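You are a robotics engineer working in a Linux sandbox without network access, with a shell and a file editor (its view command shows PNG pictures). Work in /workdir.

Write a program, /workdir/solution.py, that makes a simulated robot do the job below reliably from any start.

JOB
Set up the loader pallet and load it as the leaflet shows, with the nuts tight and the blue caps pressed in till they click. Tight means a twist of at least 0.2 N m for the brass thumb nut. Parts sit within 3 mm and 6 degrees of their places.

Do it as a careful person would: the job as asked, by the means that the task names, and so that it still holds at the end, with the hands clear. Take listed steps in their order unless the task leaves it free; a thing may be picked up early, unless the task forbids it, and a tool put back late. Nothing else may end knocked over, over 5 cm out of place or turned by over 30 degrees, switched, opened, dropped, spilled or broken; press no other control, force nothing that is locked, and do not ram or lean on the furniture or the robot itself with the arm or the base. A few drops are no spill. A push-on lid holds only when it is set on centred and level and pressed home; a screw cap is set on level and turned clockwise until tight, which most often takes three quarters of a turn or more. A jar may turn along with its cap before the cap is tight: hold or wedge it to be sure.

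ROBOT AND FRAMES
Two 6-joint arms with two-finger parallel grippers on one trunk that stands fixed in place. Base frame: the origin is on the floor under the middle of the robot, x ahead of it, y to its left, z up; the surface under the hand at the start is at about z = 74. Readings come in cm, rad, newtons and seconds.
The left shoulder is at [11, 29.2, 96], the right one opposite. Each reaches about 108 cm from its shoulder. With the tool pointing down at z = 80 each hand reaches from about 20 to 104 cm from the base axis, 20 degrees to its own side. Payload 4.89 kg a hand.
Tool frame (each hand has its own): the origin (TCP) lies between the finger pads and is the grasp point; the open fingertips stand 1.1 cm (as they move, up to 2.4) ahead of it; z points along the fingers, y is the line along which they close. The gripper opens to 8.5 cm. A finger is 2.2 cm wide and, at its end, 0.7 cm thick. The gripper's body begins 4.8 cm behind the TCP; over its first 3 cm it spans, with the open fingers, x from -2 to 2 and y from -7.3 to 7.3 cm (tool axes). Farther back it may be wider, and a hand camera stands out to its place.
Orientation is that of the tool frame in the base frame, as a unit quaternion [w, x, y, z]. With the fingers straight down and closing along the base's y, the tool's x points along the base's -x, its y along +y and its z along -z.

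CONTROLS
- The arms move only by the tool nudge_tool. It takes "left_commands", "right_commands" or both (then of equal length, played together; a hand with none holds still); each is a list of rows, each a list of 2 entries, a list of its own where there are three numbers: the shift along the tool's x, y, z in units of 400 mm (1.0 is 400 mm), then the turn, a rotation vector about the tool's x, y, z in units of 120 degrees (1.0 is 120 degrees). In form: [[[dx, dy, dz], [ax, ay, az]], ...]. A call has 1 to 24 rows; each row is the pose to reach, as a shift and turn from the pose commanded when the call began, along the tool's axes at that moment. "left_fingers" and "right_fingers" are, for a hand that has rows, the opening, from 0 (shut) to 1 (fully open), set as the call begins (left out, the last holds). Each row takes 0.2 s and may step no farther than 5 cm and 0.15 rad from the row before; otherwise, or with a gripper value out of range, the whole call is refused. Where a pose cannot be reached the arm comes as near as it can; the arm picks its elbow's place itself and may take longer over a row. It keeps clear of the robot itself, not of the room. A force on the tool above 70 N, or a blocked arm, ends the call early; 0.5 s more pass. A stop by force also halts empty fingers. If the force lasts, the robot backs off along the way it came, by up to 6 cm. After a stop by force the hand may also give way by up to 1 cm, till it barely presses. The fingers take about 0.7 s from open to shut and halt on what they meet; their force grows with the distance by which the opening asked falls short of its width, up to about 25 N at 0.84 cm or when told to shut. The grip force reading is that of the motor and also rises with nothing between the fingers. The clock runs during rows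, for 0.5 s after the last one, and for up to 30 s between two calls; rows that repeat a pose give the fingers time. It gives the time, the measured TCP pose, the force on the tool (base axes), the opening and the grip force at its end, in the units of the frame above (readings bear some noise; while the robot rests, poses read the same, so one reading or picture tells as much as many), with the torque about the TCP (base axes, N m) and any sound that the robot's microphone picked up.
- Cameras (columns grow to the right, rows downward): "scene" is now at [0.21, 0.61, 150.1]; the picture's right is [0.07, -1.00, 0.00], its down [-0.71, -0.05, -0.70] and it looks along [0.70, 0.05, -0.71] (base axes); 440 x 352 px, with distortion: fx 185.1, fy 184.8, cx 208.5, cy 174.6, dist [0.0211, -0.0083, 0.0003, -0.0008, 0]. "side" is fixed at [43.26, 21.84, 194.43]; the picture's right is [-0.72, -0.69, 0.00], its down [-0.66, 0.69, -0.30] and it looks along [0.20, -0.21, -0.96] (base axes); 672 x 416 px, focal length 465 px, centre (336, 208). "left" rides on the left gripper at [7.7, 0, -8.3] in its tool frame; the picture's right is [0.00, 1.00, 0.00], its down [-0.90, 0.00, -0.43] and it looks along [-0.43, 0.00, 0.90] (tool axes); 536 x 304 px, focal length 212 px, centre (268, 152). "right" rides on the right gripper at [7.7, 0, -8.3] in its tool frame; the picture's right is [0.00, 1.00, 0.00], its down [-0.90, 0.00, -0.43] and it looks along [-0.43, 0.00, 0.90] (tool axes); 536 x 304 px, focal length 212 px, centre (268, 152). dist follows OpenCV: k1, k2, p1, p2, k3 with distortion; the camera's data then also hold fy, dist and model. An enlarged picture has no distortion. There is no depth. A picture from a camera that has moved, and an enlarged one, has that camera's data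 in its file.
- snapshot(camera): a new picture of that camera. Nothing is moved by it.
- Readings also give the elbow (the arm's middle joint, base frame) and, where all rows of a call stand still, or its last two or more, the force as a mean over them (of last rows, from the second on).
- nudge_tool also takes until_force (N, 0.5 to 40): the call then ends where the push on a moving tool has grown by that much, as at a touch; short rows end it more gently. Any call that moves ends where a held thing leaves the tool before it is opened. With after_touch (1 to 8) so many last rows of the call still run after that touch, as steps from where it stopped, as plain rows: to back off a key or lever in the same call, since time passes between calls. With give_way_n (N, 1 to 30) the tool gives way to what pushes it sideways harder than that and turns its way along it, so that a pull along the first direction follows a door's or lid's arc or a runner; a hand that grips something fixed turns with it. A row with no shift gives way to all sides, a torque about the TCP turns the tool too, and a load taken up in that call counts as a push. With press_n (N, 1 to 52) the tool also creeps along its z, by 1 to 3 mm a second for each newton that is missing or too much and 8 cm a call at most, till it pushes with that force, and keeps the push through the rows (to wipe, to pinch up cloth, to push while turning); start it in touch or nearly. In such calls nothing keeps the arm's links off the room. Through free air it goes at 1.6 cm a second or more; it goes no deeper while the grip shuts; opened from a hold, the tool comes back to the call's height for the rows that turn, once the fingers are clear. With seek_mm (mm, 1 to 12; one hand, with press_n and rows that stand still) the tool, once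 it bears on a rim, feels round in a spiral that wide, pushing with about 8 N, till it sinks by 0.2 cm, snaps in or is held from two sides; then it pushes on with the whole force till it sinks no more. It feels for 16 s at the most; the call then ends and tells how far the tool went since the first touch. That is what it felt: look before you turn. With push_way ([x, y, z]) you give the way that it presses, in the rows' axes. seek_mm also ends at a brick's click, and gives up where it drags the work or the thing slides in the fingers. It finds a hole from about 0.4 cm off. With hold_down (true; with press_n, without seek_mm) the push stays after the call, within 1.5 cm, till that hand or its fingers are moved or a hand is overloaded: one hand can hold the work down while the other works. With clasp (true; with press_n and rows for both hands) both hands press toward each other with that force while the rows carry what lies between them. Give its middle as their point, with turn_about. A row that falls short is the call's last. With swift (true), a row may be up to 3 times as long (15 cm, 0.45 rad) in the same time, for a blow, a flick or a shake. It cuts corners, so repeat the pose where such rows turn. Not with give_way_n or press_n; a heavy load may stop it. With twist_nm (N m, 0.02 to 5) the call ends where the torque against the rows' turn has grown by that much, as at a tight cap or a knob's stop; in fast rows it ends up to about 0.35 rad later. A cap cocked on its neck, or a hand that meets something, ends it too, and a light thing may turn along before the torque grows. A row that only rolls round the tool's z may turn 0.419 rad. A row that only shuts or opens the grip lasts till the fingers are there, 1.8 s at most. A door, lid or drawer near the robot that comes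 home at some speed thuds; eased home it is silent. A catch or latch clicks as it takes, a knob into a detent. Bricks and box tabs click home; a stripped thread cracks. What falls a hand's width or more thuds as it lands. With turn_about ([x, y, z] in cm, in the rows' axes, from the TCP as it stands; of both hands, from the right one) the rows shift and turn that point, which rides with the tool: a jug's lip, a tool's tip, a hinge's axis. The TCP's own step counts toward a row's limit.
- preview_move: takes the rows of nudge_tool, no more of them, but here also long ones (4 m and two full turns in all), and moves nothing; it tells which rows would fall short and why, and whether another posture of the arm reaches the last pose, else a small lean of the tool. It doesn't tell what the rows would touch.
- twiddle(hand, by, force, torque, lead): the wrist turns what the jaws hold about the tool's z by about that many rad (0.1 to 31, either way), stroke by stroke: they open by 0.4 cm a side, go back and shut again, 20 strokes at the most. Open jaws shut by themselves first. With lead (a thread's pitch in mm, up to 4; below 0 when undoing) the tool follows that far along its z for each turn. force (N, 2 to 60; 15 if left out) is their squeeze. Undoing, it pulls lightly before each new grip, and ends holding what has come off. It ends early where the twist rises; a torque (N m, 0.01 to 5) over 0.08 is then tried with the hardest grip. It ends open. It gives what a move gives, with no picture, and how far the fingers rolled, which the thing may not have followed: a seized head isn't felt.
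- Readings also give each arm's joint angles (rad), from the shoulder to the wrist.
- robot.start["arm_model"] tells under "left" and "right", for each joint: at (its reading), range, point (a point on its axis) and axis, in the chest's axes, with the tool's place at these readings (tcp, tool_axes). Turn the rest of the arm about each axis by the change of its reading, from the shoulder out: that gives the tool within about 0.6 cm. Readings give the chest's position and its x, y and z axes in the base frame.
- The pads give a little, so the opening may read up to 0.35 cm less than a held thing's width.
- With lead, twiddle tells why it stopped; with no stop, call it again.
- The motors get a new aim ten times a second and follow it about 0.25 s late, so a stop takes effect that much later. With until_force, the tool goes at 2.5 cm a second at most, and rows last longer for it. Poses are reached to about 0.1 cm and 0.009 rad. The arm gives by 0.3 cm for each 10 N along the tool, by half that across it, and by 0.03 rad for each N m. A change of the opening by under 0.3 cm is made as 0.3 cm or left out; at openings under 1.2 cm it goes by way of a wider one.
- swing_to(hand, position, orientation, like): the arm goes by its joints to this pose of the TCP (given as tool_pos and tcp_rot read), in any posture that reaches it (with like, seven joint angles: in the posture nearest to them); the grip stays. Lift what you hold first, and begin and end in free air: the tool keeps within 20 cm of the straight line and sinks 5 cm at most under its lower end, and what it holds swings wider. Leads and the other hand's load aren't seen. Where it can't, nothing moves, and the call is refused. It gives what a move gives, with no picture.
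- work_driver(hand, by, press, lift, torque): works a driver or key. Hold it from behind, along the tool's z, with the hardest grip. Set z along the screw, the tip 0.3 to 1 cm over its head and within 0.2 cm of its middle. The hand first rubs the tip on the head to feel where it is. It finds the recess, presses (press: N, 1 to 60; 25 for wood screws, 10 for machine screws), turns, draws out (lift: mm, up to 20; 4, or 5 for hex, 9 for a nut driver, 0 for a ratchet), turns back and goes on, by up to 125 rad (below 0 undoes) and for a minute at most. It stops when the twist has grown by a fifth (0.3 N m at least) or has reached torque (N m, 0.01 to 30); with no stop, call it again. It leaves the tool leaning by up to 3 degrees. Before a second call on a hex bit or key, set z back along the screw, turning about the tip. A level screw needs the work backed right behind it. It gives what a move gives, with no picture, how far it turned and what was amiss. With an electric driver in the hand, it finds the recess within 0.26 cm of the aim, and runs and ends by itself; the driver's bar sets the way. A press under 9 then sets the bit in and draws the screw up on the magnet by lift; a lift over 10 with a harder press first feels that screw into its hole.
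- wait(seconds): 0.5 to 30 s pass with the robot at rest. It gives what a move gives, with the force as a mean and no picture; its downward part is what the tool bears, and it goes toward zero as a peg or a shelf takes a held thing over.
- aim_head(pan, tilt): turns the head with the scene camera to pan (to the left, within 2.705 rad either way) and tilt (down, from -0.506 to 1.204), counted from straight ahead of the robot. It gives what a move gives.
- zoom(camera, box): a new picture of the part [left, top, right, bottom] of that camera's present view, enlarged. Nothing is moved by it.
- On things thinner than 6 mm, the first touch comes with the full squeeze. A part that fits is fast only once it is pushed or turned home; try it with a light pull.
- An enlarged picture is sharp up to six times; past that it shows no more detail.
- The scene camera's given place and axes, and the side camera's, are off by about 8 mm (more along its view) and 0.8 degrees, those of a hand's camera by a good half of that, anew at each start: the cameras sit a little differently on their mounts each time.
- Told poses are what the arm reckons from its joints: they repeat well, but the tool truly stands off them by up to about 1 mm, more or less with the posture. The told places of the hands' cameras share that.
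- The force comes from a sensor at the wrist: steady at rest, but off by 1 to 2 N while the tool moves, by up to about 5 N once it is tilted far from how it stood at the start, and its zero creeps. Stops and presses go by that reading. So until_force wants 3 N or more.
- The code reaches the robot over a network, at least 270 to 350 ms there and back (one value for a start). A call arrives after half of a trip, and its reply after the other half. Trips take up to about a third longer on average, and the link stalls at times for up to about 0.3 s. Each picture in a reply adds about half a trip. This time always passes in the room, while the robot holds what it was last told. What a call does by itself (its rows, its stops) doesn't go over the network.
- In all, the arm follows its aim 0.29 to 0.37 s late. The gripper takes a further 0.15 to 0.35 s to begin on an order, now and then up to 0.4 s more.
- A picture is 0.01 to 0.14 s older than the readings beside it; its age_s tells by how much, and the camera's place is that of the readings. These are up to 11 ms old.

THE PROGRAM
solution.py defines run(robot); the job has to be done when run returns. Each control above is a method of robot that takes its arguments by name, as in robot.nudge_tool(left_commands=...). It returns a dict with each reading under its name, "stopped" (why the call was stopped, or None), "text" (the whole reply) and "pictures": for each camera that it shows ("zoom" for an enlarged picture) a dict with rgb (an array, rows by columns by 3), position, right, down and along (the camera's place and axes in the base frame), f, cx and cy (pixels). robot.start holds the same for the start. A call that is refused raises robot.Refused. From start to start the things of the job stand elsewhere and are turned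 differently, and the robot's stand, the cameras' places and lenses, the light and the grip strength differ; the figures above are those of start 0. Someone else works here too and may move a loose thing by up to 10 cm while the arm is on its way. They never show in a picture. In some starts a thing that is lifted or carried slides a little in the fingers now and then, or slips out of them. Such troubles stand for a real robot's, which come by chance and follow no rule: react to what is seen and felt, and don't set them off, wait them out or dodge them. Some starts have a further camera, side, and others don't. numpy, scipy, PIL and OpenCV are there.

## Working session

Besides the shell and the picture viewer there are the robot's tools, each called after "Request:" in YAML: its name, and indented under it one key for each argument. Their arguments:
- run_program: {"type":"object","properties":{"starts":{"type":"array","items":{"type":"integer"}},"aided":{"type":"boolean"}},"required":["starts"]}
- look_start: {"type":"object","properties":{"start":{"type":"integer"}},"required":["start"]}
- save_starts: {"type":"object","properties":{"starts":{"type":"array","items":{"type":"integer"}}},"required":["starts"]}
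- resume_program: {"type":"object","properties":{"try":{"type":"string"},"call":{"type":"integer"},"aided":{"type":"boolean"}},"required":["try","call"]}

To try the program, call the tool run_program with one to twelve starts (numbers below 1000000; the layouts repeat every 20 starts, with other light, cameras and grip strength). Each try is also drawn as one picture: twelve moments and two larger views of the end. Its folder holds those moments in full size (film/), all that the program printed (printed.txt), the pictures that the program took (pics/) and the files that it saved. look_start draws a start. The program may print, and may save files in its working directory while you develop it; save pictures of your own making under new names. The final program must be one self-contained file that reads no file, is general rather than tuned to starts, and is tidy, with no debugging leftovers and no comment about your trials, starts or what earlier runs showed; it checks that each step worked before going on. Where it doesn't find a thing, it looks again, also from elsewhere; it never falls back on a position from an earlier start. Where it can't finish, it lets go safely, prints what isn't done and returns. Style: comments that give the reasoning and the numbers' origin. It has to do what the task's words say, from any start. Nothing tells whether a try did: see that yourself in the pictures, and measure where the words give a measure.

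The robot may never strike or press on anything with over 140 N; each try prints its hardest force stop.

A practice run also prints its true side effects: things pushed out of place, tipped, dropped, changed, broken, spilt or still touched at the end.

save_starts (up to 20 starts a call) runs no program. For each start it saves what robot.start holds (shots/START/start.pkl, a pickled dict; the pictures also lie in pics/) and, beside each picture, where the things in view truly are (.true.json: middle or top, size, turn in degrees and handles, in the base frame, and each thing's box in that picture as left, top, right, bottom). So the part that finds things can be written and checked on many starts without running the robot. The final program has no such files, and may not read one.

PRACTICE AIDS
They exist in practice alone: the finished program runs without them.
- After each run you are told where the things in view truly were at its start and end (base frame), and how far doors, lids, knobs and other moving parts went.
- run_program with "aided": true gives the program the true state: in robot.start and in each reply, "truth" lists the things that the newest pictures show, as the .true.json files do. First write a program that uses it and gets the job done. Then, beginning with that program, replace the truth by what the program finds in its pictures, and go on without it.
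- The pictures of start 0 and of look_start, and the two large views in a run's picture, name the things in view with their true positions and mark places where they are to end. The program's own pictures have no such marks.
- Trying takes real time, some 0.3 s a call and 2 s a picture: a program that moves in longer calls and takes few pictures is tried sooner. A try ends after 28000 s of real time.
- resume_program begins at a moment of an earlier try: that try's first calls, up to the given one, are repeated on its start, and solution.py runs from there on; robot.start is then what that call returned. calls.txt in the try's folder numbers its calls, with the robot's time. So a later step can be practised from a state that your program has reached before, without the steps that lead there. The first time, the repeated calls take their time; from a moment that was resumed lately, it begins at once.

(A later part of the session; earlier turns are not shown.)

```bash
cd /workdir; cat src/a_geometry.py src/b_vision.py
```

```text
"""Sets up the loader pallet and loads it in the leaflet's order.

Spacers, pocket plates, thumb nuts, finished hubs (back row), blue caps, cast
blanks (front row), lot marker.  Every part has an edge model that is fitted to
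the hand cameras' pictures: to find it, to see how it lies in the fingers, and
to check it at its place.  Lengths are in cm, angles in rad, poses 4 x 4.
"""
import copy
import itertools

import cv2
import numpy as np
from scipy import ndimage
from scipy.spatial import cKDTree
from scipy.spatial.transform import Rotation


class Trouble(Exception):
    """A step did not work out; the caller may look again and repeat it."""


class Lost(Trouble):
    """A part is no longer where it was known to be."""

    def __init__(self, thing, how):
        super().__init__(f'a {thing.kind} {how}')
        self.thing = thing


class Stuck(Exception):
    """There is no way to go on."""


# ------------------------------------------------------------------- poses

UP = np.array([0.0, 0.0, 1.0])
DOWN = np.diag([-1.0, 1.0, -1.0, 1.0])   # fingers down, closing along y


def frame(position=(0, 0, 0), turn=(0, 0, 0)):
    """Pose, or array of poses, from positions and rotation vectors."""
    position, turn = np.broadcast_arrays(np.array(position, float), np.array(turn, float))
    pose = np.tile(np.eye(4), position.shape[:-1] + (1, 1))
    matrices = Rotation.from_rotvec(turn.reshape(-1, 3).copy()).as_matrix()
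    pose[..., :3, :3] = matrices.reshape(position.shape + (3,))
    pose[..., :3, 3] = position
    return pose


def spin(yaw):
    return frame(turn=np.multiply.outer(yaw, UP))


def lean(tilt):
    """Tool orientation with the fingers leaning toward +x by tilt."""
    return frame(turn=np.multiply.outer(tilt, [0, -1, 0])) @ DOWN


def raised(pose, height):
    return frame(np.multiply.outer(height, UP)) @ pose


def invert(pose):
    return np.linalg.inv(pose)


def apply(pose, points):
    return np.asarray(points, float) @ np.swapaxes(pose[..., :3, :3], -1, -2) + pose[..., None, :3, 3]


def spot(pose, point):
    return pose[..., :3, :3] @ np.asarray(point, float) + pose[..., :3, 3]


def turn_of(pose):
    return Rotation.from_matrix(pose[..., :3, :3]).as_rotvec()


def angle_between(poses, other):
    return np.arccos(np.clip(((poses[..., :3, :3] * other[:3, :3]).sum((-1, -2)) - 1) / 2, -1, 1))


def yaw_of(pose):
    return np.arctan2(pose[..., 1, 0], pose[..., 0, 0])


def tilt_of(pose):
    return np.arccos(np.clip(pose[..., 2, 2], -1, 1))


def wrap(angle):
    return (angle + np.pi) % (2 * np.pi) - np.pi


def length(vectors):
    return np.linalg.norm(vectors, axis=-1)


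def unit(vectors):
    return vectors / (length(vectors)[..., None] + 1e-12)


def lattice(*axes):
    """All combinations of the axes' values, one to a row."""
    return np.stack(np.meshgrid(*axes, indexing='ij'), -1).reshape(-1, len(axes)).astype(float)


def span(half, step):
    count = int(round(half / step))
    return np.arange(-count, count + 1) * step


def ring_of(radius, count):
    angles = np.arange(count) * 2 * np.pi / count
    return radius * np.stack([np.cos(angles), np.sin(angles)], 1)


def rectangle(x0, x1, y0, y1):
    return [(x0, y0), (x1, y0), (x1, y1), (x0, y1)]


def along_loop(loop, step):
    """Evenly spread points on a polygon's sides, and the sides' directions."""
    points, directions = [], []
    for a, b in zip(loop, np.roll(loop, -1, 0)):
        count = max(1, int(round(length(b - a) / step)))
        points.append(a + np.outer((np.arange(count) + 0.5) / count, b - a))
        directions.append(np.tile(unit(b - a), (count, 1)))
    return np.vstack(points), np.vstack(directions)


def at_height(points, z):
    return np.column_stack([points, np.full(len(points), float(z))])


# ------------------------------------------------------------------ shapes

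class Section:
    """A plane region, shrunk by a hair so that its own border lies outside."""

    def __init__(self, loops):
        corners = np.vstack(loops)
        self.scale = min(100.0, 1500 / np.ptp(corners, axis=0).max())
        self.origin = corners.min(0) - 3 / self.scale
        size = np.ceil(np.ptp(corners, axis=0) * self.scale).astype(int) + 7
        mask = np.zeros(size[::-1], np.uint8)
        cv2.fillPoly(mask, [np.round((loop - self.origin) * self.scale).astype(np.int32) for loop in loops], 1)
        self.mask = cv2.erode(mask, np.ones((5, 5), np.uint8)) > 0

    def holds(self, a, b):
        rows, columns = self.mask.shape
        column = np.clip(np.round((a - self.origin[0]) * self.scale), 0, columns - 1).astype(int)
        row = np.clip(np.round((b - self.origin[1]) * self.scale), 0, rows - 1).astype(int)
        return self.mask[row, column]


class Turned:
    """A solid of revolution about z; the profile lists (radius, height) anticlockwise."""

    def __init__(self, profile, at=(0, 0, 0)):
        self.profile, self.pose = np.array(profile, float), frame(at)
        solid_core = np.outer(self.profile[:, 0] == 0, [0.1, 0])   # the axis is no border
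        self.section = Section([self.profile - solid_core])

    def contains(self, points):
        return self.section.holds(length(points[..., :2]), points[..., 2])

    def edges(self, eye):
        """The profile's circles, and the flanks' outlines as seen from the eye."""
        points, directions = [], []
        for (r, z), (r2, z2) in zip(self.profile, np.roll(self.profile, -1, 0)):
            if r > 0:
                circle = ring_of(r, int(np.clip(40 * r, 24, 64)))
                points.append(at_height(circle, z))
                directions.append(at_height(circle[:, ::-1] * [-1, 1] / r, 0))
            if z2 - z > 0.3:
                grazing = (r + (r2 - r) * (eye[2] - z) / (z2 - z)) / (length(eye[:2]) + 1e-6)
                for side in (-1, 1) if abs(grazing) < 0.95 else ():
                    angle = np.arctan2(eye[1], eye[0]) + side * np.arccos(grazing)
                    a, b = np.array([[r, r, z], [r2, r2, z2]]) * [np.cos(angle), np.sin(angle), 1]
                    count = int((z2 - z) / 0.2)
                    points.append(a + np.outer((np.arange(count) + 0.5) / count, b - a))
                    directions.append(np.tile(unit(b - a), (count, 1)))
        return np.vstack(points), np.vstack(directions)

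    def skin(self):
        outline = np.vstack([self.profile, along_loop(self.profile, 0.8)[0]])
        points = np.vstack([at_height(ring_of(r, int(14 * r) + 1), z) for r, z in outline])
        return points[np.unique(np.round(points / 0.25), axis=0, return_index=True)[1]]


class Slab:
    """Polygons (an outline, then its holes) drawn out from one height to another."""

    def __init__(self, loops, bottom, top, step, pose=np.eye(4)):
        self.loops = [np.array(loop, float) for loop in loops]
        self.bottom, self.top, self.step, self.pose = bottom, top, step, pose
        self.section = Section(self.loops)
        sides = [along_loop(loop, step) for loop in self.loops]
        self.rim, self.rim_directions = (np.vstack(part) for part in zip(*sides))

    def contains(self, points):
        between = (points[..., 2] > self.bottom + 0.02) & (points[..., 2] < self.top - 0.02)
        return between & self.section.holds(points[..., 0], points[..., 1])

    def edges(self, eye):
        points = [at_height(self.rim, self.top), at_height(self.rim, self.bottom)]
        directions = [at_height(self.rim_directions, 0)] * 2
        if self.top - self.bottom > 2:
            for z in np.arange(self.bottom + self.step / 2, self.top, self.step):
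                points.append(at_height(self.loops[0], z))
                directions.append(np.tile(UP, (len(self.loops[0]), 1)))
        return np.vstack(points), np.vstack(directions)

    def skin(self):
        low, high = self.loops[0].min(0), self.loops[0].max(0)
        face = lattice(np.arange(low[0], high[0], self.step), np.arange(low[1], high[1], self.step))
        face = face[self.section.holds(face[:, 0], face[:, 1])]
        levels = np.linspace(self.top, self.bottom, int((self.top - self.bottom) / 1.4) + 1)
        return np.vstack([at_height(face, self.top)] + [at_height(self.rim, z) for z in levels])


class Shape:
    """A rigid thing made of solids."""

    # Steps along a line of sight: fine near the edge, then as far as the tallest part.
    STEPS = np.r_[np.arange(0.04, 0.5, 0.04), np.arange(0.5, 9, 0.15)]

    def __init__(self, *solids):
        self.solids = solids
        self.skin = np.vstack([apply(solid.pose, solid.skin()) for solid in solids])
        self.low, self.high = self.skin.min(0), self.skin.max(0)
        self.radius = length(self.skin[:, :2]).max()
        self.middle = np.array([0, 0, (self.low[2] + self.high[2]) / 2])
        self.size = max(self.radius, self.high[2] - self.middle[2])

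    def contains(self, points):
        return np.any([solid.contains(apply(invert(solid.pose), points)) for solid in self.solids], 0)

    def edges(self, eye):
        """Points on the edges that show from the eye, and the edges' directions."""
        points, directions = [], []
        for solid in self.solids:
            p, d = solid.edges(spot(invert(solid.pose), eye))
            points.append(apply(solid.pose, p))
            directions.append(d @ solid.pose[:3, :3].T)
        points, directions = np.vstack(points), np.vstack(directions)
        sight = points[:, None] + self.STEPS[:, None] * unit(eye - points)[:, None]
        shown = ~self.contains(sight).any(1)
        return points[shown], directions[shown]


def cylinder(radius, bottom, top, at=(0, 0, 0)):
    return Turned([(0, bottom), (radius, bottom), (radius, top), (0, top)], at)


# The sizes below were measured in enlarged hand-camera pictures.  A part's
# origin is the middle of its underside.  The pallet's origin is on its top,
# amid the studs; x runs along it toward the ring, y toward the back row.
TABLE_Z = 74.0
PALLET_THICK, SPACER_HIGH, PLATE_THICK, HUB_HIGH = 1.2, 1.5, 0.5, 7.2
STUD_X, ROW_Y, STUD_HIGH, RING_X, RING_HIGH = 13.8, 4.4, 2.92, 17.9, 0.88
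POCKETS_X = (-8.0, 0.0, 8.0)
POST = np.array([4.0, 2.8])
CAP_PLUG = 1.12                     # how far a clicked cap reaches into the hub
PALLET_OUTLINE = rectangle(-16.41, 19.96, -10.43, 10.43)
STUDS = [(x, y) for y in (ROW_Y, -ROW_Y) for x in (-STUD_X, STUD_X)]


def stud(at=(0, 0, 0), bottom=0.0):
    return Turned([(0, bottom), (0.4, bottom), (0.4, STUD_HIGH - 0.1), (0.3, STUD_HIGH), (0, STUD_HIGH)], at)


def spacer(at=(0, 0, 0)):
    return Turned([(0.45, 0), (1, 0), (1, 1.43), (0.94, 1.5), (0.5, 1.5), (0.44, 1.44)], at)


def socket(at=(0, 0, 0)):
    return Turned([(1.26, 0), (1.69, 0), (1.69, RING_HIGH), (1.26, RING_HIGH)], at)


PLATE_BODY = Slab(
    [[(15.3, -1.8), (15.3, 1.8), (12, 4.2), (-12, 4.2), (-15.3, 1.8), (-15.3, -1.8), (-12, -4.2), (12, -4.2)]]
    + [ring_of(3.54, 4) + (x, 0) for x in POCKETS_X]
    + [ring_of(0.463, 20) + (x, 0) for x in (-STUD_X, STUD_X)], 0, PLATE_THICK, 0.5)
PALLET_BODY = Slab([PALLET_OUTLINE], -PALLET_THICK, 0, 0.6)
PALLET_FITTINGS = [stud((x, y, 0)) for x, y in STUDS] + [socket((RING_X, 0, 0))]

SHAPES = {
    'spacer': Shape(spacer()),
    'nut': Shape(Turned([(0.44, 0), (0.97, 0), (0.97, 0.5), (1.36, 0.53), (1.36, 1.54), (1.3, 1.6),
                         (0.48, 1.6), (0.43, 1.54)])),
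    'cap': Shape(Turned([(0, 0), (0.93, 0), (0.95, CAP_PLUG), (1.48, CAP_PLUG), (1.48, 1.4), (0.69, 1.4),
                         (0.69, 2.9), (0, 2.9)])),
    'hub': Shape(Turned([(0, 0), (2.3, 0), (2.3, 2.6), (3.3, 2.6), (3.3, 3.3), (3.05, 3.6), (1.8, 3.63),
                         (1.6, 3.85), (1.6, 7.08), (1.5, 7.2), (1.1, 7.2), (1, 7.08), (1, 0.2), (0, 0.2)])),
    'blank': Shape(Turned([(0.95, 0), (2.28, 0), (2.34, 2.65), (3.34, 2.65), (3.35, 3.5), (1.9, 3.8),
                           (1.7, 4), (1.63, 7.15), (1.5, 7.3), (0.98, 7.3)])),
    'marker': Shape(cylinder(1.19, 0, 2.8), Slab([rectangle(-2, 2, -0.2, 0.2)], 2.8, 5.8, 0.3)),
    'plate': Shape(PLATE_BODY, *[cylinder(0.6, 0.5, 2.3, (*(side * POST), 0)) for side in (-1, 1)]),
    'pallet': Shape(PALLET_BODY, *PALLET_FITTINGS),
    'outline': Shape(PALLET_BODY),
    'fittings': Shape(*PALLET_FITTINGS),
    'stud': Shape(stud()),
    'stud tip': Shape(stud(bottom=SPACER_HIGH + PLATE_THICK)),
    'spaced pallet': Shape(PALLET_BODY, *PALLET_FITTINGS, *[spacer((x, y, 0)) for x, y in STUDS]),
    'socket': Shape(socket()),
    # An A3 sheet that leans back on a stand; the origin is the middle of its lower edge.
    'leaflet': Shape(Slab([rectangle(-21.1, 21.1, 0, 29.7)], -0.2, 0, 1.0, frame(turn=(np.radians(58.5), 0, 0)))),
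    'bin': Shape(Slab([rectangle(-7.4, 7.4, -11.2, 11.2)], 0, 12.8, 1.0)),
}
COUNTS = {'spacer': 4, 'plate': 2, 'nut': 4, 'hub': 3, 'cap': 3, 'blank': 3, 'marker': 1}
MOST_TILT = {'spacer': np.pi / 2}    # it is the same both ways up


def attitudes(kind):
    """The ways in which a part may lie with its middle at the origin, each with the yaws that it may have."""
    rolls = np.arange(6 if kind == 'marker' else 1) * np.pi / 6    # the others are round
    for tilt, roll in itertools.product(np.arange(0, MOST_TILT.get(kind, np.pi) + 0.01, np.pi / 12), rolls):
        count = max(1, int(round(24 * np.sin(tilt))))
        pose = frame(turn=(0, tilt, 0)) @ spin(roll) @ frame(-SHAPES[kind].middle)
        yield pose, np.arange(count) * 2 * np.pi / count


# ----------------------------------------------------------------- gripper

FULL_OPENING = 8.5
PAD_HALF = 1.1
# The hand camera in the tool frame as the robot's description gives it; its
# axes are the picture's right, down and the line of sight.
CAMERA_PITCH = np.arcsin(0.4303)
CAMERA_MOUNT = frame((7.7, 0, -8.29), (0, -CAMERA_PITCH, 0)) @ spin(np.pi / 2)


def fingertip(opening):
    """How far the tips stand ahead of the TCP: they swing on 5.7 cm links."""
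    return np.sqrt(5.715 ** 2 - (opening / 2 - 0.5) ** 2) - 3.27


def hand_boxes(opening):
    """The gripper as boxes (low corner, high corner) in the tool frame; the fingers come first."""
    y, z = opening / 2, fingertip(opening)
    finger = [((-PAD_HALF, y, z - 3.8), (PAD_HALF, y + 0.7, z)),               # pad
              ((-PAD_HALF, y + 0.7, z - 4.3), (PAD_HALF, y + 1.3, z - 0.6)),   # its back
              ((-2, y, -5), (2, y + 3.1, z - 4.2))]                            # knuckle
    other = [((a[0], -b[1], a[2]), (b[0], -a[1], b[2])) for a, b in finger]
    body = [((-2, -7.3, -11), (2, 7.3, -4.8)),         # outer links
            ((-3.8, -4.2, -22), (3.8, 4.2, -7.8)),     # housing
            ((-5.5, -1.8, -16), (0, 1.8, -8.3)),       # plug
            ((0, -2.3, -16), (9.8, 2.3, -7.4))]        # camera
    return np.array(finger + other + body, float)


def corners_of(boxes):
    return np.vstack([lattice(*np.transpose(box)) for box in boxes])


def box_distance(points, boxes):
    """Distance from each point to the nearest box; below zero inside one."""
    nearest = np.inf
    for low, high in boxes:
        outside = np.maximum(low - points, points - high)
        nearest = np.minimum(nearest, length(np.maximum(outside, 0)) + np.minimum(outside.max(-1), 0))
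    return nearest


def sight_blocked(eye, points, boxes):
    """Whether the line from the eye to each point passes through a box."""
    rate = 1 / (points - eye + 1e-9)
    blocked = np.zeros(points.shape[:-1], bool)
    for low, high in boxes:
        a, b = (low - eye) * rate, (high - eye) * rate
        enters, leaves = np.minimum(a, b).max(-1), np.maximum(a, b).min(-1)
        blocked |= (enters < leaves) & (leaves > 0) & (enters < 1)
    return blocked


# ---------------------------------------------------------------- pictures

def picture_pose(picture):
    pose = frame(picture['position'])
    axes = np.column_stack([picture['right'], picture['down'], picture['along']])
    pose[:3, :3] = Rotation.from_matrix(axes).as_matrix()
    return pose


def sample(image, pixels, outside=0):
    """Interpolated image values; pixel (0.5, 0.5) is the middle of the first one."""
    flat = (np.clip(pixels, -9, 9999) - 0.5).astype(np.float32).reshape(-1, 2)
    padded = np.zeros((len(flat) // 1024 + 1, 1024, 2), np.float32)   # remap wants a modest 2-D map
    padded.reshape(-1, 2)[:len(flat)] = flat
    values = cv2.remap(image, padded, None, cv2.INTER_LINEAR, borderValue=(outside,) * 4)
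    return values.reshape((-1,) + image.shape[2:])[:len(flat)].reshape(pixels.shape[:-1] + image.shape[2:])


def gradients(image, blur):
    smooth = cv2.GaussianBlur(image, (0, 0), blur)
    return cv2.Sobel(smooth, -1, 1, 0) / 8, cv2.Sobel(smooth, -1, 0, 1) / 8


def edge_field(image, blur, sharpness=1.0):
    """Edge direction as (cos 2a, sin 2a), fading out where the step is faint.

    The doubled angle makes dark-on-bright and bright-on-dark alike, as metal
    shows either way.  A step of about 7 % of the brightness counts half.
    """
    gx, gy = gradients(image, blur)
    xx, yy, xy = (gx * gx).mean(2), (gy * gy).mean(2), (gx * gy).mean(2)
    level = cv2.GaussianBlur(image.mean(2), (0, 0), 3 * blur)
    faint = (0.05 * level + 2.5) / (2.5 * np.hypot(blur, sharpness))
    return np.dstack([xx - yy, 2 * xy]) / (xx + yy + faint ** 2)[..., None]


def doubled(normals):
    return np.stack([normals[..., 0] ** 2 - normals[..., 1] ** 2, 2 * normals[..., 0] * normals[..., 1]], -1)


class View:
    """A picture with its camera.  A hand camera's view follows the arm's calibration."""

    def __init__(self, picture, arm=None):
        self.image = picture['rgb'].astype(np.float32)
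        self.size = np.array(self.image.shape[1::-1])
        self.focal, self.centre = picture['f'], np.array([picture['cx'], picture['cy']])
        self.arm, self.tool, self.fingers = arm, picture_pose(picture), []
        if arm:
            # The picture gives the finer axes, the arm's reading the steadier place.
            self.tool = self.tool @ invert(CAMERA_MOUNT)
            self.tool[:3, 3] = arm.pose[:3, 3]
            self.fingers = hand_boxes(arm.opening)[:6]
        self.gradients = gradients(self.image, 0.9)
        self.fields, self.hidden = {}, None

    def without(self, things):
        """The same view, with the things blotted out."""
        other = copy.copy(self)
        other.hidden = np.any([thing.mask(self, 0.12) for thing in things], 0).astype(np.float32) if things else None
        return other

    def repainted(self, grey):
        """The same view with a grey picture in place of its own."""
        other = copy.copy(self)
        other.image = np.dstack([grey] * 3).astype(np.float32)
        other.gradients, other.fields = gradients(other.image, 0.9), {}
        return other

    @property
    def mount(self):
        return self.arm.mount if self.arm else np.eye(4)

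    @property
    def camera(self):
        return self.tool @ self.mount

    @property
    def eye(self):
        return self.camera[:3, 3]

    def relative(self, pose):
        return invert(self.camera) @ pose

    def pixels(self, points):
        """Projects points that are given in the camera's frame."""
        return self.centre + self.focal * points[..., :2] / np.maximum(points[..., 2:], 0.1)

    def project(self, points):
        return self.pixels(apply(invert(self.camera), points))

    def detail(self, point):
        """Pixels to a cm at a point."""
        return self.focal / length(point - self.eye)

    def slant(self, points):
        return np.arccos(unit(self.eye - points)[..., 2])

    def shows(self, points):
        """Whether points (camera frame) lie in the picture and clear of the fingers."""
        pixels = self.pixels(points)
        inside = np.all((pixels > 3) & (pixels < self.size - 3), -1)
        if self.hidden is not None:
            inside &= sample(self.hidden, pixels) == 0
        return inside & ~sight_blocked(self.mount[:3, 3], apply(self.mount, points), self.fingers)

    def painted(self, polygons, margin):
        """A mask of the picture: polygons (pixels), widened by so many pixels."""
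        mask = np.zeros(self.image.shape[:2], np.uint8)
        polygons = [np.clip(polygon, -1e4, 1e4).astype(np.int32) for polygon in polygons]
        cv2.fillPoly(mask, polygons, 1)
        return cv2.polylines(mask, polygons, True, 1, 2 * int(margin) + 1) > 0

    def mask(self, clouds, margin):
        """The part of the picture that convex things take up, each given by points."""
        hulls = [cv2.convexHull(self.project(points).astype(np.float32))[:, 0] for points in clouds]
        return np.any([self.painted([hull], margin) for hull in hulls], 0)

    def within(self, mask, points):
        return sample(mask.astype(np.float32), self.project(points)) > 0.99

    def edges(self, shape, relative):
        points, directions = shape.edges(invert(relative)[:3, 3])
        shown = self.shows(apply(relative, points))
        return points[shown], directions[shown], shown.mean()

    def outline(self, relative, points, directions):
        """Edge points in the picture, with their normals."""
        pixels = self.pixels(apply(relative, points))
        tangent = unit(self.pixels(apply(relative, points + 0.01 * directions)) - pixels)
        return pixels, tangent[..., ::-1] * [1, -1]

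    def agreement(self, pixels, normals, blur):
        """How well the picture's edges follow an outline: 0 for chance, 1 at best."""
        blur = round(float(np.clip(blur, 0.8, 6)) * 2.5) / 2.5
        if blur not in self.fields:
            self.fields[blur] = edge_field(self.image, blur)
        return (sample(self.fields[blur], pixels) * doubled(normals)).sum(-1).mean(-1)

    def snap(self, pixels, normals, reach):
        """Distance along each normal to a near and strong edge, and a weight for it."""
        offsets = np.linspace(-reach, reach, int(3 * reach) + 3)
        line = pixels[:, None] + offsets[:, None] * normals[:, None]
        gx, gy = (sample(g, line) for g in self.gradients)
        strength = length(gx * normals[:, None, :1] + gy * normals[:, None, 1:])
        before, middle, after = strength[:, :-2], strength[:, 1:-1], strength[:, 2:]
        merit = np.sqrt(middle) * (middle >= before) * (middle > after) * np.exp(-1.4 * (offsets[1:-1] / reach) ** 2)
        best = (np.arange(len(pixels)), merit.argmax(1))
        a, b, c = before[best], middle[best], after[best]
        fraction = np.clip(0.5 * (a - c) / np.minimum(a - 2 * b + c, -1e-6), -1, 1)
        weight = (merit[best] > 0) * b ** 2 / (b ** 2 + 5.0 ** 2)   # grain alone gives about 2
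        return offsets[1:-1][best[1]] + fraction * (offsets[1] - offsets[0]), weight

    def score(self, shape, pose):
        """Agreement of a shape at a pose, and the share of its edges that is in sight."""
        relative = self.relative(pose)
        points, directions, share = self.edges(shape, relative)
        if len(points) < 12:
            return 0.0, 0.0
        blur = 0.025 * self.detail(pose[:3, 3])
        return float(self.agreement(*self.outline(relative, points, directions), blur)), share

    def ratings(self, shape, poses, step):
        """The agreement for each of many like poses, step apart."""
        relative = self.relative(poses)
        points, directions, _ = self.edges(shape, relative[len(poses) // 2])
        if len(points) < 12:
            return np.zeros(len(poses))
        thin = slice(None, None, len(points) // 150 + 1)
        blur = 0.45 * step * self.detail(poses[len(poses) // 2][:3, 3])
        return np.concatenate([self.agreement(*self.outline(chunk, points[thin], directions[thin]), blur)
                               for chunk in np.array_split(relative, len(poses) // 2000 + 1)])

    def search(self, shape, poses, step):
        """The best of those poses, and its agreement."""
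        ratings = self.ratings(shape, poses, step)
        return poses[ratings.argmax()], float(ratings.max())


def solve(misfit, x, spread, tolerance):
    """Robust Gauss-Newton steps.  misfit gives (errors, weights); spread is how far x may be from 0."""
    for _ in range(4):
        errors, weights = misfit(x)
        slopes = np.column_stack([(misfit(x + 1e-4 * e)[0] - errors) / 1e-4 for e in np.eye(len(x))])
        weighted = slopes.T * weights / (1 + (errors / tolerance) ** 2)
        x = x - np.linalg.solve(weighted @ slopes + np.diag(spread ** -2.0), weighted @ errors + x / spread ** 2)
    return x


def fit(views, shape, relatives, spread, reach, x=None):
    """Pulls a shape's edges onto the pictures' edges, from at most reach (cm) away.

    relatives(x) gives the shape's pose in each view's camera for the unknowns x.
    """
    spread = np.array(spread, float)
    x = np.zeros(len(spread)) if x is None else x
    for share in (1, 0.7, 0.45, 0.3, 0.2):
        targets = []
        for view, relative in zip(views, relatives(x)):
            points, directions, _ = view.edges(shape, relative)
            pixels, normals = view.outline(relative, points, directions)
            within = max(2.0, share * reach * view.focal / length(relative[:3, 3]))
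            offsets, weights = view.snap(pixels, normals, within)
            targets.append((view, points, pixels + offsets[:, None] * normals, normals / within, weights))

        def misfit(x):
            errors = [((view.pixels(apply(relative, points)) - pixels) * normals).sum(1)
                      for (view, points, pixels, normals, _), relative in zip(targets, relatives(x))]
            return np.concatenate(errors), np.concatenate([target[4] for target in targets])

        x = solve(misfit, x, spread, 0.3)
    return x


def varied(pose, change, pivot=(0, 0, 0)):
    """The pose shifted by change[:3] and turned about its pivot by change[3:], in the outer axes."""
    centre = spot(pose, pivot)
    return frame(centre + change[..., :3], change[..., 3:]) @ frame(-centre) @ pose


FIXED = 1e-4   # the spread of an unknown that is not to change


def refine(views, shape, pose, spread, reach):
    """Fits a pose; spread is for x, y, z and the three turns."""
    cameras = [invert(view.camera) for view in views]
    x = fit(views, shape, lambda x: [camera @ varied(pose, x, shape.middle) for camera in cameras], spread, reach)
    return varied(pose, x, shape.middle)


def shifts(pose, half, step, yaws=(0.0,)):
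    """Poses on a level grid around a pose."""
    grid = lattice(span(half, step), span(half, step), [0], [0], [0], yaws)
    return varied(pose, grid)


class Ground:
    """A square grid in the base frame's x and y, on which pictures are laid out flat."""

    def __init__(self, low, high, step):
        self.step, self.low = step, np.array(low, float)
        xs, ys = (np.arange(a, b, step) for a, b in zip(low, high))
        self.points = np.dstack(np.meshgrid(xs, ys))

    def at(self, z):
        return np.dstack([self.points, np.full(self.points.shape[:2], z)])

    def cells(self, points):
        index = np.round((points[..., :2] - self.low) / self.step).astype(int)
        index = np.clip(index, 0, np.array(self.points.shape[1::-1]) - 1)
        return index[..., 1], index[..., 0]

    def picture(self, view, z):
        """The view as it falls on the level z, and the size of its pixels in cells."""
        pixel_size = (view.eye[2] - np.mean(z)) / view.focal / self.step
        image = view.image if pixel_size > 0.7 else cv2.GaussianBlur(view.image, (0, 0), 0.5 / pixel_size)
        return sample(image, view.project(self.at(z))), pixel_size

    def field(self, view, z, blur, usable):
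        """The edge field of that picture; usable masks the view."""
        picture, pixel_size = self.picture(view, z)
        field = edge_field(picture, max(blur / self.step, 0.6 * pixel_size), pixel_size)
        return field * view.within(usable, self.at(z))[..., None]

    def match(self, field, points, normals):
        """For each cell, the agreement of a flat outline whose origin is put there."""
        half = int(np.abs(points).max() / self.step) + 2
        kernel = np.zeros((2 * half + 1, 2 * half + 1, 2), np.float32)
        index = np.round(points / self.step).astype(int) + half
        np.add.at(kernel, (index[:, 1], index[:, 0]), doubled(normals) / len(points))
        return sum(cv2.filter2D(np.ascontiguousarray(field[..., k]), -1, kernel[..., k],
                                borderType=cv2.BORDER_CONSTANT) for k in (0, 1))

    def match_turning(self, field, points, directions, yaws):
        """The best agreement of an outline over the yaws, and that yaw, for each cell."""
        turns = spin(yaws)[:, :2, :2]
        scores = np.array([self.match(field, points @ turn.T, (directions[:, ::-1] * [1, -1]) @ turn.T)
                           for turn in turns])
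        return scores.max(0), yaws[scores.argmax(0)]

    def peaks(self, scores, least, apart):
        """Cells of the local maxima above least, best first."""
        top = (scores >= ndimage.maximum_filter(scores, int(2 * apart / self.step) + 1)) & (scores > least)
        return sorted(zip(*np.nonzero(top)), key=lambda cell: -scores[cell])
```

```bash
cd /workdir; cat src/c_motion.py src/d_scene.py
```

```text
# -------------------------------------------------------------------- arms

ROLL_LIMIT = 2.9      # the last joint ends at 3.05
ROW_SHIFT, ROW_TURN, ROW_ROLL, ROWS = 4.4, 0.14, 0.4, 24   # just inside what nudge_tool takes
WOBBLE = 0.05         # how far the tool comes to rest from the commanded pose
ACROSS = 33.0         # how far a hand may work on the other's side, where that one waits
SHUT = 0.15           # an opening under this holds nothing: the thinnest grip is 0.4
ROOMY = 3.0           # more clearance than this counts for nothing


def box_clearance(poses, boxes, points, under):
    """For each pose, the gap between the boxes and those points that are not well under them."""
    gaps, inverses = np.full(len(poses), ROOMY), invert(poses)
    for box in boxes:
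        corners = apply(poses, corners_of([box]))
        lowest = corners[..., 2].min(1) - under
        low, high = corners.min((0, 1)) - ROOMY, corners.max((0, 1)) + ROOMY
        low[2] = lowest.min()
        near = points[np.all((points > low) & (points < high), 1)]
        if len(near):
            distances = box_distance(apply(inverses, near), [box])
            gaps = np.minimum(gaps, np.where(near[:, 2] > lowest[:, None], distances, ROOMY).min(1))
        gaps[lowest < TABLE_Z] = -1
    return gaps


def straight(start, goal, shift=ROW_SHIFT, turn=ROW_TURN):
    """Rows from one pose to another, without the first."""
    change = np.r_[goal[:3, 3] - start[:3, 3], turn_of(goal @ invert(start))]
    count = int(max(length(change[:3]) / shift, length(change[3:]) / turn)) + 1
    return varied(start, np.outer(np.arange(1, count + 1) / count, change))


class Arm:
    """One arm: its reach, its moves and its camera."""

    def __init__(self, robot, name):
        self.robot, self.name, self.side = robot, name, 1 if name == 'left' else -1
        self.mount = CAMERA_MOUNT
        self.held, self.hold = None, None   # the thing in the fingers and its pose in the tool frame
        self.heard = ''
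        self.read(robot.start)
        self.aim, self.doubt = self.pose, WOBBLE

        model, chest = robot.start['arm_model'][name], np.array(robot.start['chest position'])
        points, axes, tcp = np.array(model['point']), np.array(model['axis']), np.array(model['tcp'])
        self.shoulder = points[0] + chest
        self.upper, self.fore = (length(np.cross(points[a] - points[b], axes[1])) for a, b in ((3, 1), (4, 3)))
        self.offset = (points[5] - points[0]) @ axes[1]
        self.link, self.hand = np.abs(axes[5:] @ (tcp - points[5]))

    def read(self, reply):
        w, x, y, z = reply[self.name + '_tcp_rot']
        self.pose = frame(reply[self.name + '_tool_pos'], Rotation.from_quat([x, y, z, w]).as_rotvec())
        self.opening = min(reply[self.name + '_width'], FULL_OPENING)
        self.force = np.array(reply[self.name + '_force'])
        self.twist = reply[self.name + '_moment'][2]
        self.heard += str(reply.get('heard', ''))
        return reply

    @property
    def load(self):
        """The held thing where it is now."""
        return Thing(self.held.kind, self.pose @ self.hold)

    def release(self):
        """Counts the held thing as held no more, and gives it."""
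        thing, thing.pose, self.held = self.held, self.load.pose, None
        return thing

    def posture(self, poses):
        """For tool poses: the reach to spare, the last joint's angle, the arm's heading and points on the wrist."""
        along = poses[..., :3, 2]
        wrist = poses[..., :3, 3] - self.hand * along
        out = wrist - self.shoulder
        radius = np.maximum(length(out[..., :2]), abs(self.offset) + 1)
        heading = np.arctan2(out[..., 1], out[..., 0]) - np.arcsin(self.offset / radius)
        across = spin(heading)[..., :3, 1]
        link = unit(np.cross(along, across))
        knee = wrist - self.link * link
        forearm_end = knee - self.offset * across
        # 0.4 cm short of straight keeps the elbow bent by 0.2 rad.
        spare = self.upper + self.fore - 0.4 - length(forearm_end - self.shoulder)
        roll = np.arctan2((np.cross(link, poses[..., :3, 0]) * along).sum(-1), -(link * poses[..., :3, 0]).sum(-1))
        return spare, roll, heading, np.stack([wrist, knee, forearm_end], -2)

    def reaches(self, poses):
        spare, roll, _, _ = self.posture(poses)
        return (spare > 0) & (np.abs(roll) < ROLL_LIMIT) & (self.side * poses[..., 1, 3] > -ACROSS)

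    def drawn_in(self, poses):
        """The poses, moved toward the shoulder where they lie out of reach."""
        poses = poses.copy()
        for _ in range(3):
            spare, _, heading, _ = self.posture(poses)
            poses[..., :3, 3] += np.minimum(spare - 0.05, 0)[..., None] * spin(heading)[..., :3, 0]
        return poses

    def clearance(self, poses, opening, points, under=0.12):
        """For each pose, the gap between the points and the gripper or the wrist."""
        boxes = hand_boxes(opening)
        gaps = np.minimum(box_clearance(poses, boxes[:6], points, under),
                          box_clearance(poses, boxes[6:], points, max(under, 1.0)) - 0.3)   # the body is known roughly
        joints = self.posture(poses)[3]
        tall = points[points[:, 2] > joints[..., 2].min() - 10]
        if len(tall):
            gaps = np.minimum(gaps, cKDTree(tall).query(joints)[0].min(-1) - 7)   # the housings' radius
        return np.minimum(gaps, joints[..., 2].min(-1) - 7 - TABLE_Z - 2)    # low clutter isn't mapped

    def sweep(self, start, goal):
        """Rows between two poses that turn the way round which the last joint allows."""
        yaws, leans = [], []
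        for pose in (start, goal):
            axis = np.cross(UP, -pose[:3, 2])
            leans.append(unit(axis) * np.arccos(np.clip(-pose[2, 2], -1, 1)))
            _, roll, heading, _ = self.posture(pose)
            yaws.append(heading + roll + wrap(yaw_of(frame(turn=-leans[-1]) @ pose @ DOWN) - heading - roll))
        turn = np.hypot(yaws[1] - yaws[0], 1.2 * length(leans[1] - leans[0]))
        count = int(max(length(goal[:3, 3] - start[:3, 3]) / ROW_SHIFT, turn / ROW_TURN)) + 1
        position, yaw, tilt = (np.linspace(*ends, count + 1)[1:] for ends in ((start[:3, 3], goal[:3, 3]), yaws, leans))
        return frame(position, tilt) @ spin(yaw) @ DOWN

    def send(self, poses, opening=None, **options):
        """One call of nudge_tool.  Rows count from the commanded pose, so that is kept track of."""
        steps = invert(self.aim) @ np.array(poses)
        rows = np.stack([steps[:, :3, 3] / 40, turn_of(steps) / np.radians(120)], 1).tolist()
        if opening is not None:
            options[self.name + '_fingers'] = float(np.clip(opening / FULL_OPENING, 0, 1))
        reply = self.read(self.robot.nudge_tool(**{self.name + '_commands': rows}, **options))
        self.aim = poses[-1]
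        if reply['stopped'] or 'press_n' in options:
            self.aim, self.doubt = self.pose, 2 * WOBBLE
        if self.held and self.opening < SHUT:
            raise Lost(self.release(), 'has left the fingers')
        return reply

    def follow(self, poses, opening=None):
        """Moves through free air along the poses; tells whether the tool got to the last one."""
        rows = []
        for start, goal in zip([self.aim, *poses], poses):
            rows.extend(straight(start, goal, 4.8, 0.147))
        way = length(np.diff([row[:3, 3] for row in [self.aim, *rows]], axis=0)).sum()
        for part in np.array_split(rows, (len(rows) - 1) // ROWS + 1):
            reply = self.send(part, opening)
            if reply['stopped']:
                raise Trouble(f'the {self.name} arm was stopped: {reply["stopped"]}')
        # The commanded pose is not told.  Its estimate drifts with the way gone, as
        # orientations read to 0.002 rad only, and each reading pulls it back.
        error = np.r_[self.pose[:3, 3] - self.aim[:3, 3], turn_of(self.pose @ invert(self.aim))]
        arrived = length(error[:3]) < 0.4
        self.doubt = np.hypot(self.doubt, 0.001 * way + 0.01) if arrived else 1.0
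        gain = self.doubt ** 2 / (self.doubt ** 2 + WOBBLE ** 2)
        self.aim, self.doubt = varied(self.aim, gain * error), self.doubt * np.sqrt(1 - gain)
        return arrived

    def glide(self, goal, opening=None, shift=ROW_SHIFT):
        for _ in range(3):
            if self.follow(straight(self.aim, goal, shift), opening):
                return
        raise Trouble(f'the {self.name} arm does not get to its pose')

    def feel(self, goal, force, step):
        """Goes straight up or down to the goal, or to a touch; tells whether it touched.

        A stop comes 0.3 s late, so short rows make it gentle.
        """
        height = self.aim[2, 3] - goal[2, 3]
        count = int(np.clip(abs(height) / step + 1, 1, ROWS))
        rows = raised(goal, np.linspace(height, 0, count + 1)[1:])
        return bool(self.send(self.drawn_in(rows), until_force=force)['stopped'])

    def press(self, force, rows=5, **options):
        """Presses straight down, however the tool leans."""
        return self.send([self.aim] * rows, press_n=force, push_way=(-self.aim[2, :3]).tolist(), **options)

    def rise(self, height):
        self.follow(straight(self.aim, self.drawn_in(raised(self.aim, height)), 1.2))

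    def grip(self, opening):
        """Sets the fingers; a row that stands still lasts till they are there."""
        return self.send([self.aim] * 2, opening)

    def view(self, points=None, zoom=1.0):
        """A picture from the hand's camera, enlarged by zoom or till the points just fit in."""
        picture = self.robot.start['pictures'][self.name]
        size = np.array(picture['rgb'].shape[1::-1])
        if points is not None:
            inside = apply(invert(self.pose @ self.mount), np.reshape(points, (-1, 3)))
            pixels = size / 2 + picture['f'] * inside[:, :2] / np.maximum(inside[:, 2:], 1)
            zoom = min(zoom, *(size / (np.ptp(pixels, axis=0) + 30)))
        if zoom < 1.1:
            return View(self.robot.snapshot(camera=self.name)['pictures'][self.name], self)
        half = size / zoom / 2
        middle = np.clip((pixels.min(0) + pixels.max(0)) / 2, half, size - half)
        box = np.round(np.r_[middle - half, middle + half]).astype(int).tolist()
        return View(self.robot.zoom(camera=self.name, box=box)['pictures']['zoom'], self)
# ------------------------------------------------------------------- scene

WORK_AREA = (-63, 63, -29, 37)          # the table top within reach, in the pallet's frame
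REST_HIGH = 1.4                         # the wooden rests that the plates come on
UNSEEN, BARE, WOOD, OTHER = range(4)    # what a spot of the table looks like


class Thing:
    def __init__(self, kind, pose, placed=False, quality=0.0):
        self.kind, self.shape, self.pose, self.placed = kind, SHAPES[kind], pose, placed
        self.quality = quality    # of the view that gave the pose
        self.failures = 0         # tries to put it down since it was picked up
        self.shifted = False      # whether it has been set aside

    @property
    def points(self):
        return apply(self.pose, self.shape.skin)

    @property
    def middle(self):
        return spot(self.pose, self.shape.middle)

    def mask(self, view, margin=0.0):
        """The part of the picture that the thing takes up, widened by margin (cm)."""
        margin *= view.detail(self.middle)
        if self.kind != 'plate':
            return view.mask([self.points], margin)
        loops = [view.project(apply(self.pose, at_height(loop, PLATE_THICK))) for loop in PLATE_BODY.loops[:4]]
        return view.painted(loops, margin)

    def collides(self, other):
        """Whether the two would have to share room."""
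        if length(self.middle - other.middle) > self.shape.radius + other.shape.radius + 4:
            return False
        small, large = sorted((self, other), key=lambda thing: thing.shape.radius)
        if small.kind == large.kind:
            return length(small.middle - large.middle) < (2.5 if small.kind == 'plate' else 1.6 * small.shape.radius)
        inside = apply(invert(large.pose), small.points)
        if large.kind == 'plate':
            return large.shape.contains(inside).mean() > 0.2
        return np.mean((length(inside[:, :2]) < large.shape.radius) & (inside[:, 2] > large.shape.low[2] - 0.1)) > 0.4


def is_fallen(thing):
    return thing.kind != 'plate' and tilt_of(thing.pose) > 0.45


def obstruction(points, target, eyes):
    """For each eye, how far its line of sight to the target falls short of 1.5 cm from the points."""
    lines = target + np.linspace(0.15, 1, 15)[:, None] * (eyes[:, None] - target)
    return np.maximum(1.5 - cKDTree(points).query(lines)[0].min(1), 0)


def tints(colours):
    """Warmth (red over blue) and greenness, as logarithms: the same at any exposure."""
    r, g, b = np.moveaxis(np.log(colours + 6.0), -1, 0)
    return np.stack([r - b, g - (r + b) / 2], -1)


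def find_pallet(view):
    """The dark plate with the ring on its right, anywhere that both arms can work; or None."""
    ground, z = Ground((25, -60), (125, 60), 0.4), TABLE_Z + PALLET_THICK
    slab = SHAPES['pallet'].solids[0]
    field = ground.field(view, z, 0.5, np.ones(view.image.shape[:2], np.float32))
    scores, yaws = ground.match_turning(field, slab.rim, slab.rim_directions, span(0.72, 0.04) - np.pi / 2)
    for cell in ground.peaks(scores, 0.45, 2):
        pose = frame((*ground.points[cell], z), yaws[cell] * UP)
        inner, outer = (np.median(sample(view.image, view.project(apply(pose, at_height(slab.rim * k, 0)))))
                        for k in (0.7, 1.25))
        if inner < 0.7 * outer:    # the leaflet has much the same outline, but is white
            return refine([view], SHAPES['pallet'], pose, [1, 1, FIXED, FIXED, FIXED, 0.05], 0.8)
    return None


def locate(kind, views, guess, half, step, turn):
    """The leaflet or the bin, by its silhouette, within half (cm) and turn (rad) of a guess."""
    def silhouette(view):
        if kind == 'leaflet':   # without its printed lines
            return view.repainted(ndimage.grey_closing(view.image.min(2), 7))
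        tint = tints(view.image) - np.median(tints(view.image), (0, 1))
        return view.repainted(200.0 * ndimage.binary_closing(np.all(tint > (0.6, 0.1), -1), iterations=3))

    shape, poses = SHAPES[kind], shifts(guess, half, step, span(turn, step / 20))
    shares = [view.score(shape, guess)[1] for view in views]
    views = [(silhouette(view), share) for view, share in zip(views, shares) if share > 0.1]
    if not views:
        return guess
    best = poses[sum(share * view.ratings(shape, poses, step) for view, share in views).argmax()]
    return refine([view for view, _ in views], shape, best, [1, 1, FIXED, FIXED, FIXED, 0.05], step)


def find_furniture(view, pallet):
    """The leaflet stands behind the pallet, and the yellow bin to the left of that."""
    return [Thing(kind, locate(kind, [view], pallet @ frame((x, y, -PALLET_THICK)), 20, 1.0, 0.25), True)
            for kind, x, y in (('leaflet', 0, 22), ('bin', -45, 28))]


def calibrate(arm, views, guess):
    """Finds how the arm's camera sits, and the pallet with it, from views all round the pallet.

    The camera's error turns with the hand while the pallet stays, which tells them apart.
    Gives the pallet's pose and how well the views agree with it.
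    """
    shape = SHAPES['pallet']

    def ratings(view, poses):
        return view.ratings(SHAPES['outline'], poses, 0.3) + view.ratings(SHAPES['fittings'], poses, 0.3)

    def relatives(x):
        return [invert(view.tool @ varied(CAMERA_MOUNT, x[:6])) @ varied(pallet, x[6:]) for view in views]

    # The view that shows most of the pallet fixes its yaw.
    arm.mount = CAMERA_MOUNT
    widest = max(views, key=lambda view: view.score(SHAPES['outline'], guess)[1])
    tried = np.concatenate([shifts(raised(guess, z), 4.2, 0.3, span(0.09, 0.015)) for z in (-0.8, 0, 0.8)])
    pallet = refine([widest], shape, tried[ratings(widest, tried).argmax()], [1, 1, 1, FIXED, FIXED, 0.03], 0.5)
    pallet[2, 3] = guess[2, 3]

    # The errors are wider than the edges are apart, so a coarse vote comes next: each view rates
    # the shifts of the pallet, and a shift of the camera is such a shift, turned with the hand.
    half, step = np.array([3.6, 3.6, 2.4]), np.array([0.3, 0.3, 0.4])
    axes = [span(*pair) for pair in zip(half, step)]
    choices = lattice(*[span(1.5, 0.25)] * 2, span(2, 0.4), *[span(2.1, 0.3)] * 2)
    votes = -0.05 * (choices[:, :3] ** 2).sum(1)
    for view in views:
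        rated = ratings(view, frame(lattice(*axes)) @ pallet).reshape([len(axis) for axis in axes])
        apparent = at_height(choices[:, 3:], 0) - choices[:, :3] @ view.tool[:3, :3].T
        votes += ndimage.map_coordinates(rated, ((apparent + half) / step).T, order=1)
    x = np.insert(choices[votes.argmax()], [3, 3, 3, 5, 5, 5, 5], 0)
    for reach in (0.6, 0.3, 0.3, 0.15):
        x = fit(views, shape, relatives, [0.6, 0.6, 0.8, 0.01, 0.01, 0.01, 3, 3, 0.1, FIXED, FIXED, 0.05], reach, x)
    arm.mount, pallet = varied(CAMERA_MOUNT, x[:6]), varied(pallet, x[6:])
    return pallet, np.mean([view.score(shape, pallet)[0] for view in views])


class Bench:
    """What is known to stand on the table."""

    def __init__(self, pallet, furniture):
        self.pallet, self.furniture, self.things = Thing('pallet', pallet, True), furniture, []
        self.furniture_points = np.vstack([thing.points for thing in furniture])
        corners = apply(pallet, at_height(rectangle(*WORK_AREA), 0))[:, :2]
        self.ground = Ground(corners.min(0), corners.max(0), 0.4)
        self.surface = np.full(self.ground.points.shape[:2], UNSEEN)

    def at(self, x, y, z):
        return spot(self.pallet.pose, (x, y, z))

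    def over_pallet(self, points, margin=0.0):
        inside = (points[..., :2] - self.pallet.pose[:2, 3]) @ self.pallet.pose[:2, :2]
        return np.all((inside > self.pallet.shape.low[:2] - margin) & (inside < self.pallet.shape.high[:2] + margin), -1)

    def level(self, points):
        """The height that a part stands on at these places."""
        return TABLE_Z + PALLET_THICK * self.over_pallet(points)

    def loose(self, kind=None):
        return [thing for thing in self.things if not thing.placed and kind in (None, thing.kind)]

    def lacks(self, kind):
        return sum(thing.kind == kind for thing in self.things) < COUNTS[kind]

    def stands_plainly(self, thing):
        """Whether a part stands upright on the table or the pallet."""
        return tilt_of(thing.pose) < 0.05 and abs(thing.pose[2, 3] - self.level(thing.middle)) < 0.3

    def obstacles(self, without=()):
        things = [thing for thing in [self.pallet, *self.furniture, *self.things] if thing not in without]
        wood = self.ground.at(TABLE_Z + REST_HIGH)[self.surface == WOOD]
        return np.vstack([wood] + [thing.points for thing in things])

    def ceiling(self):
        """A height that clears every part, also a hub or blank that has not been seen yet."""
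        return max([TABLE_Z + 7.3] + [thing.points[:, 2].max() for thing in self.things]) + 1.7
```

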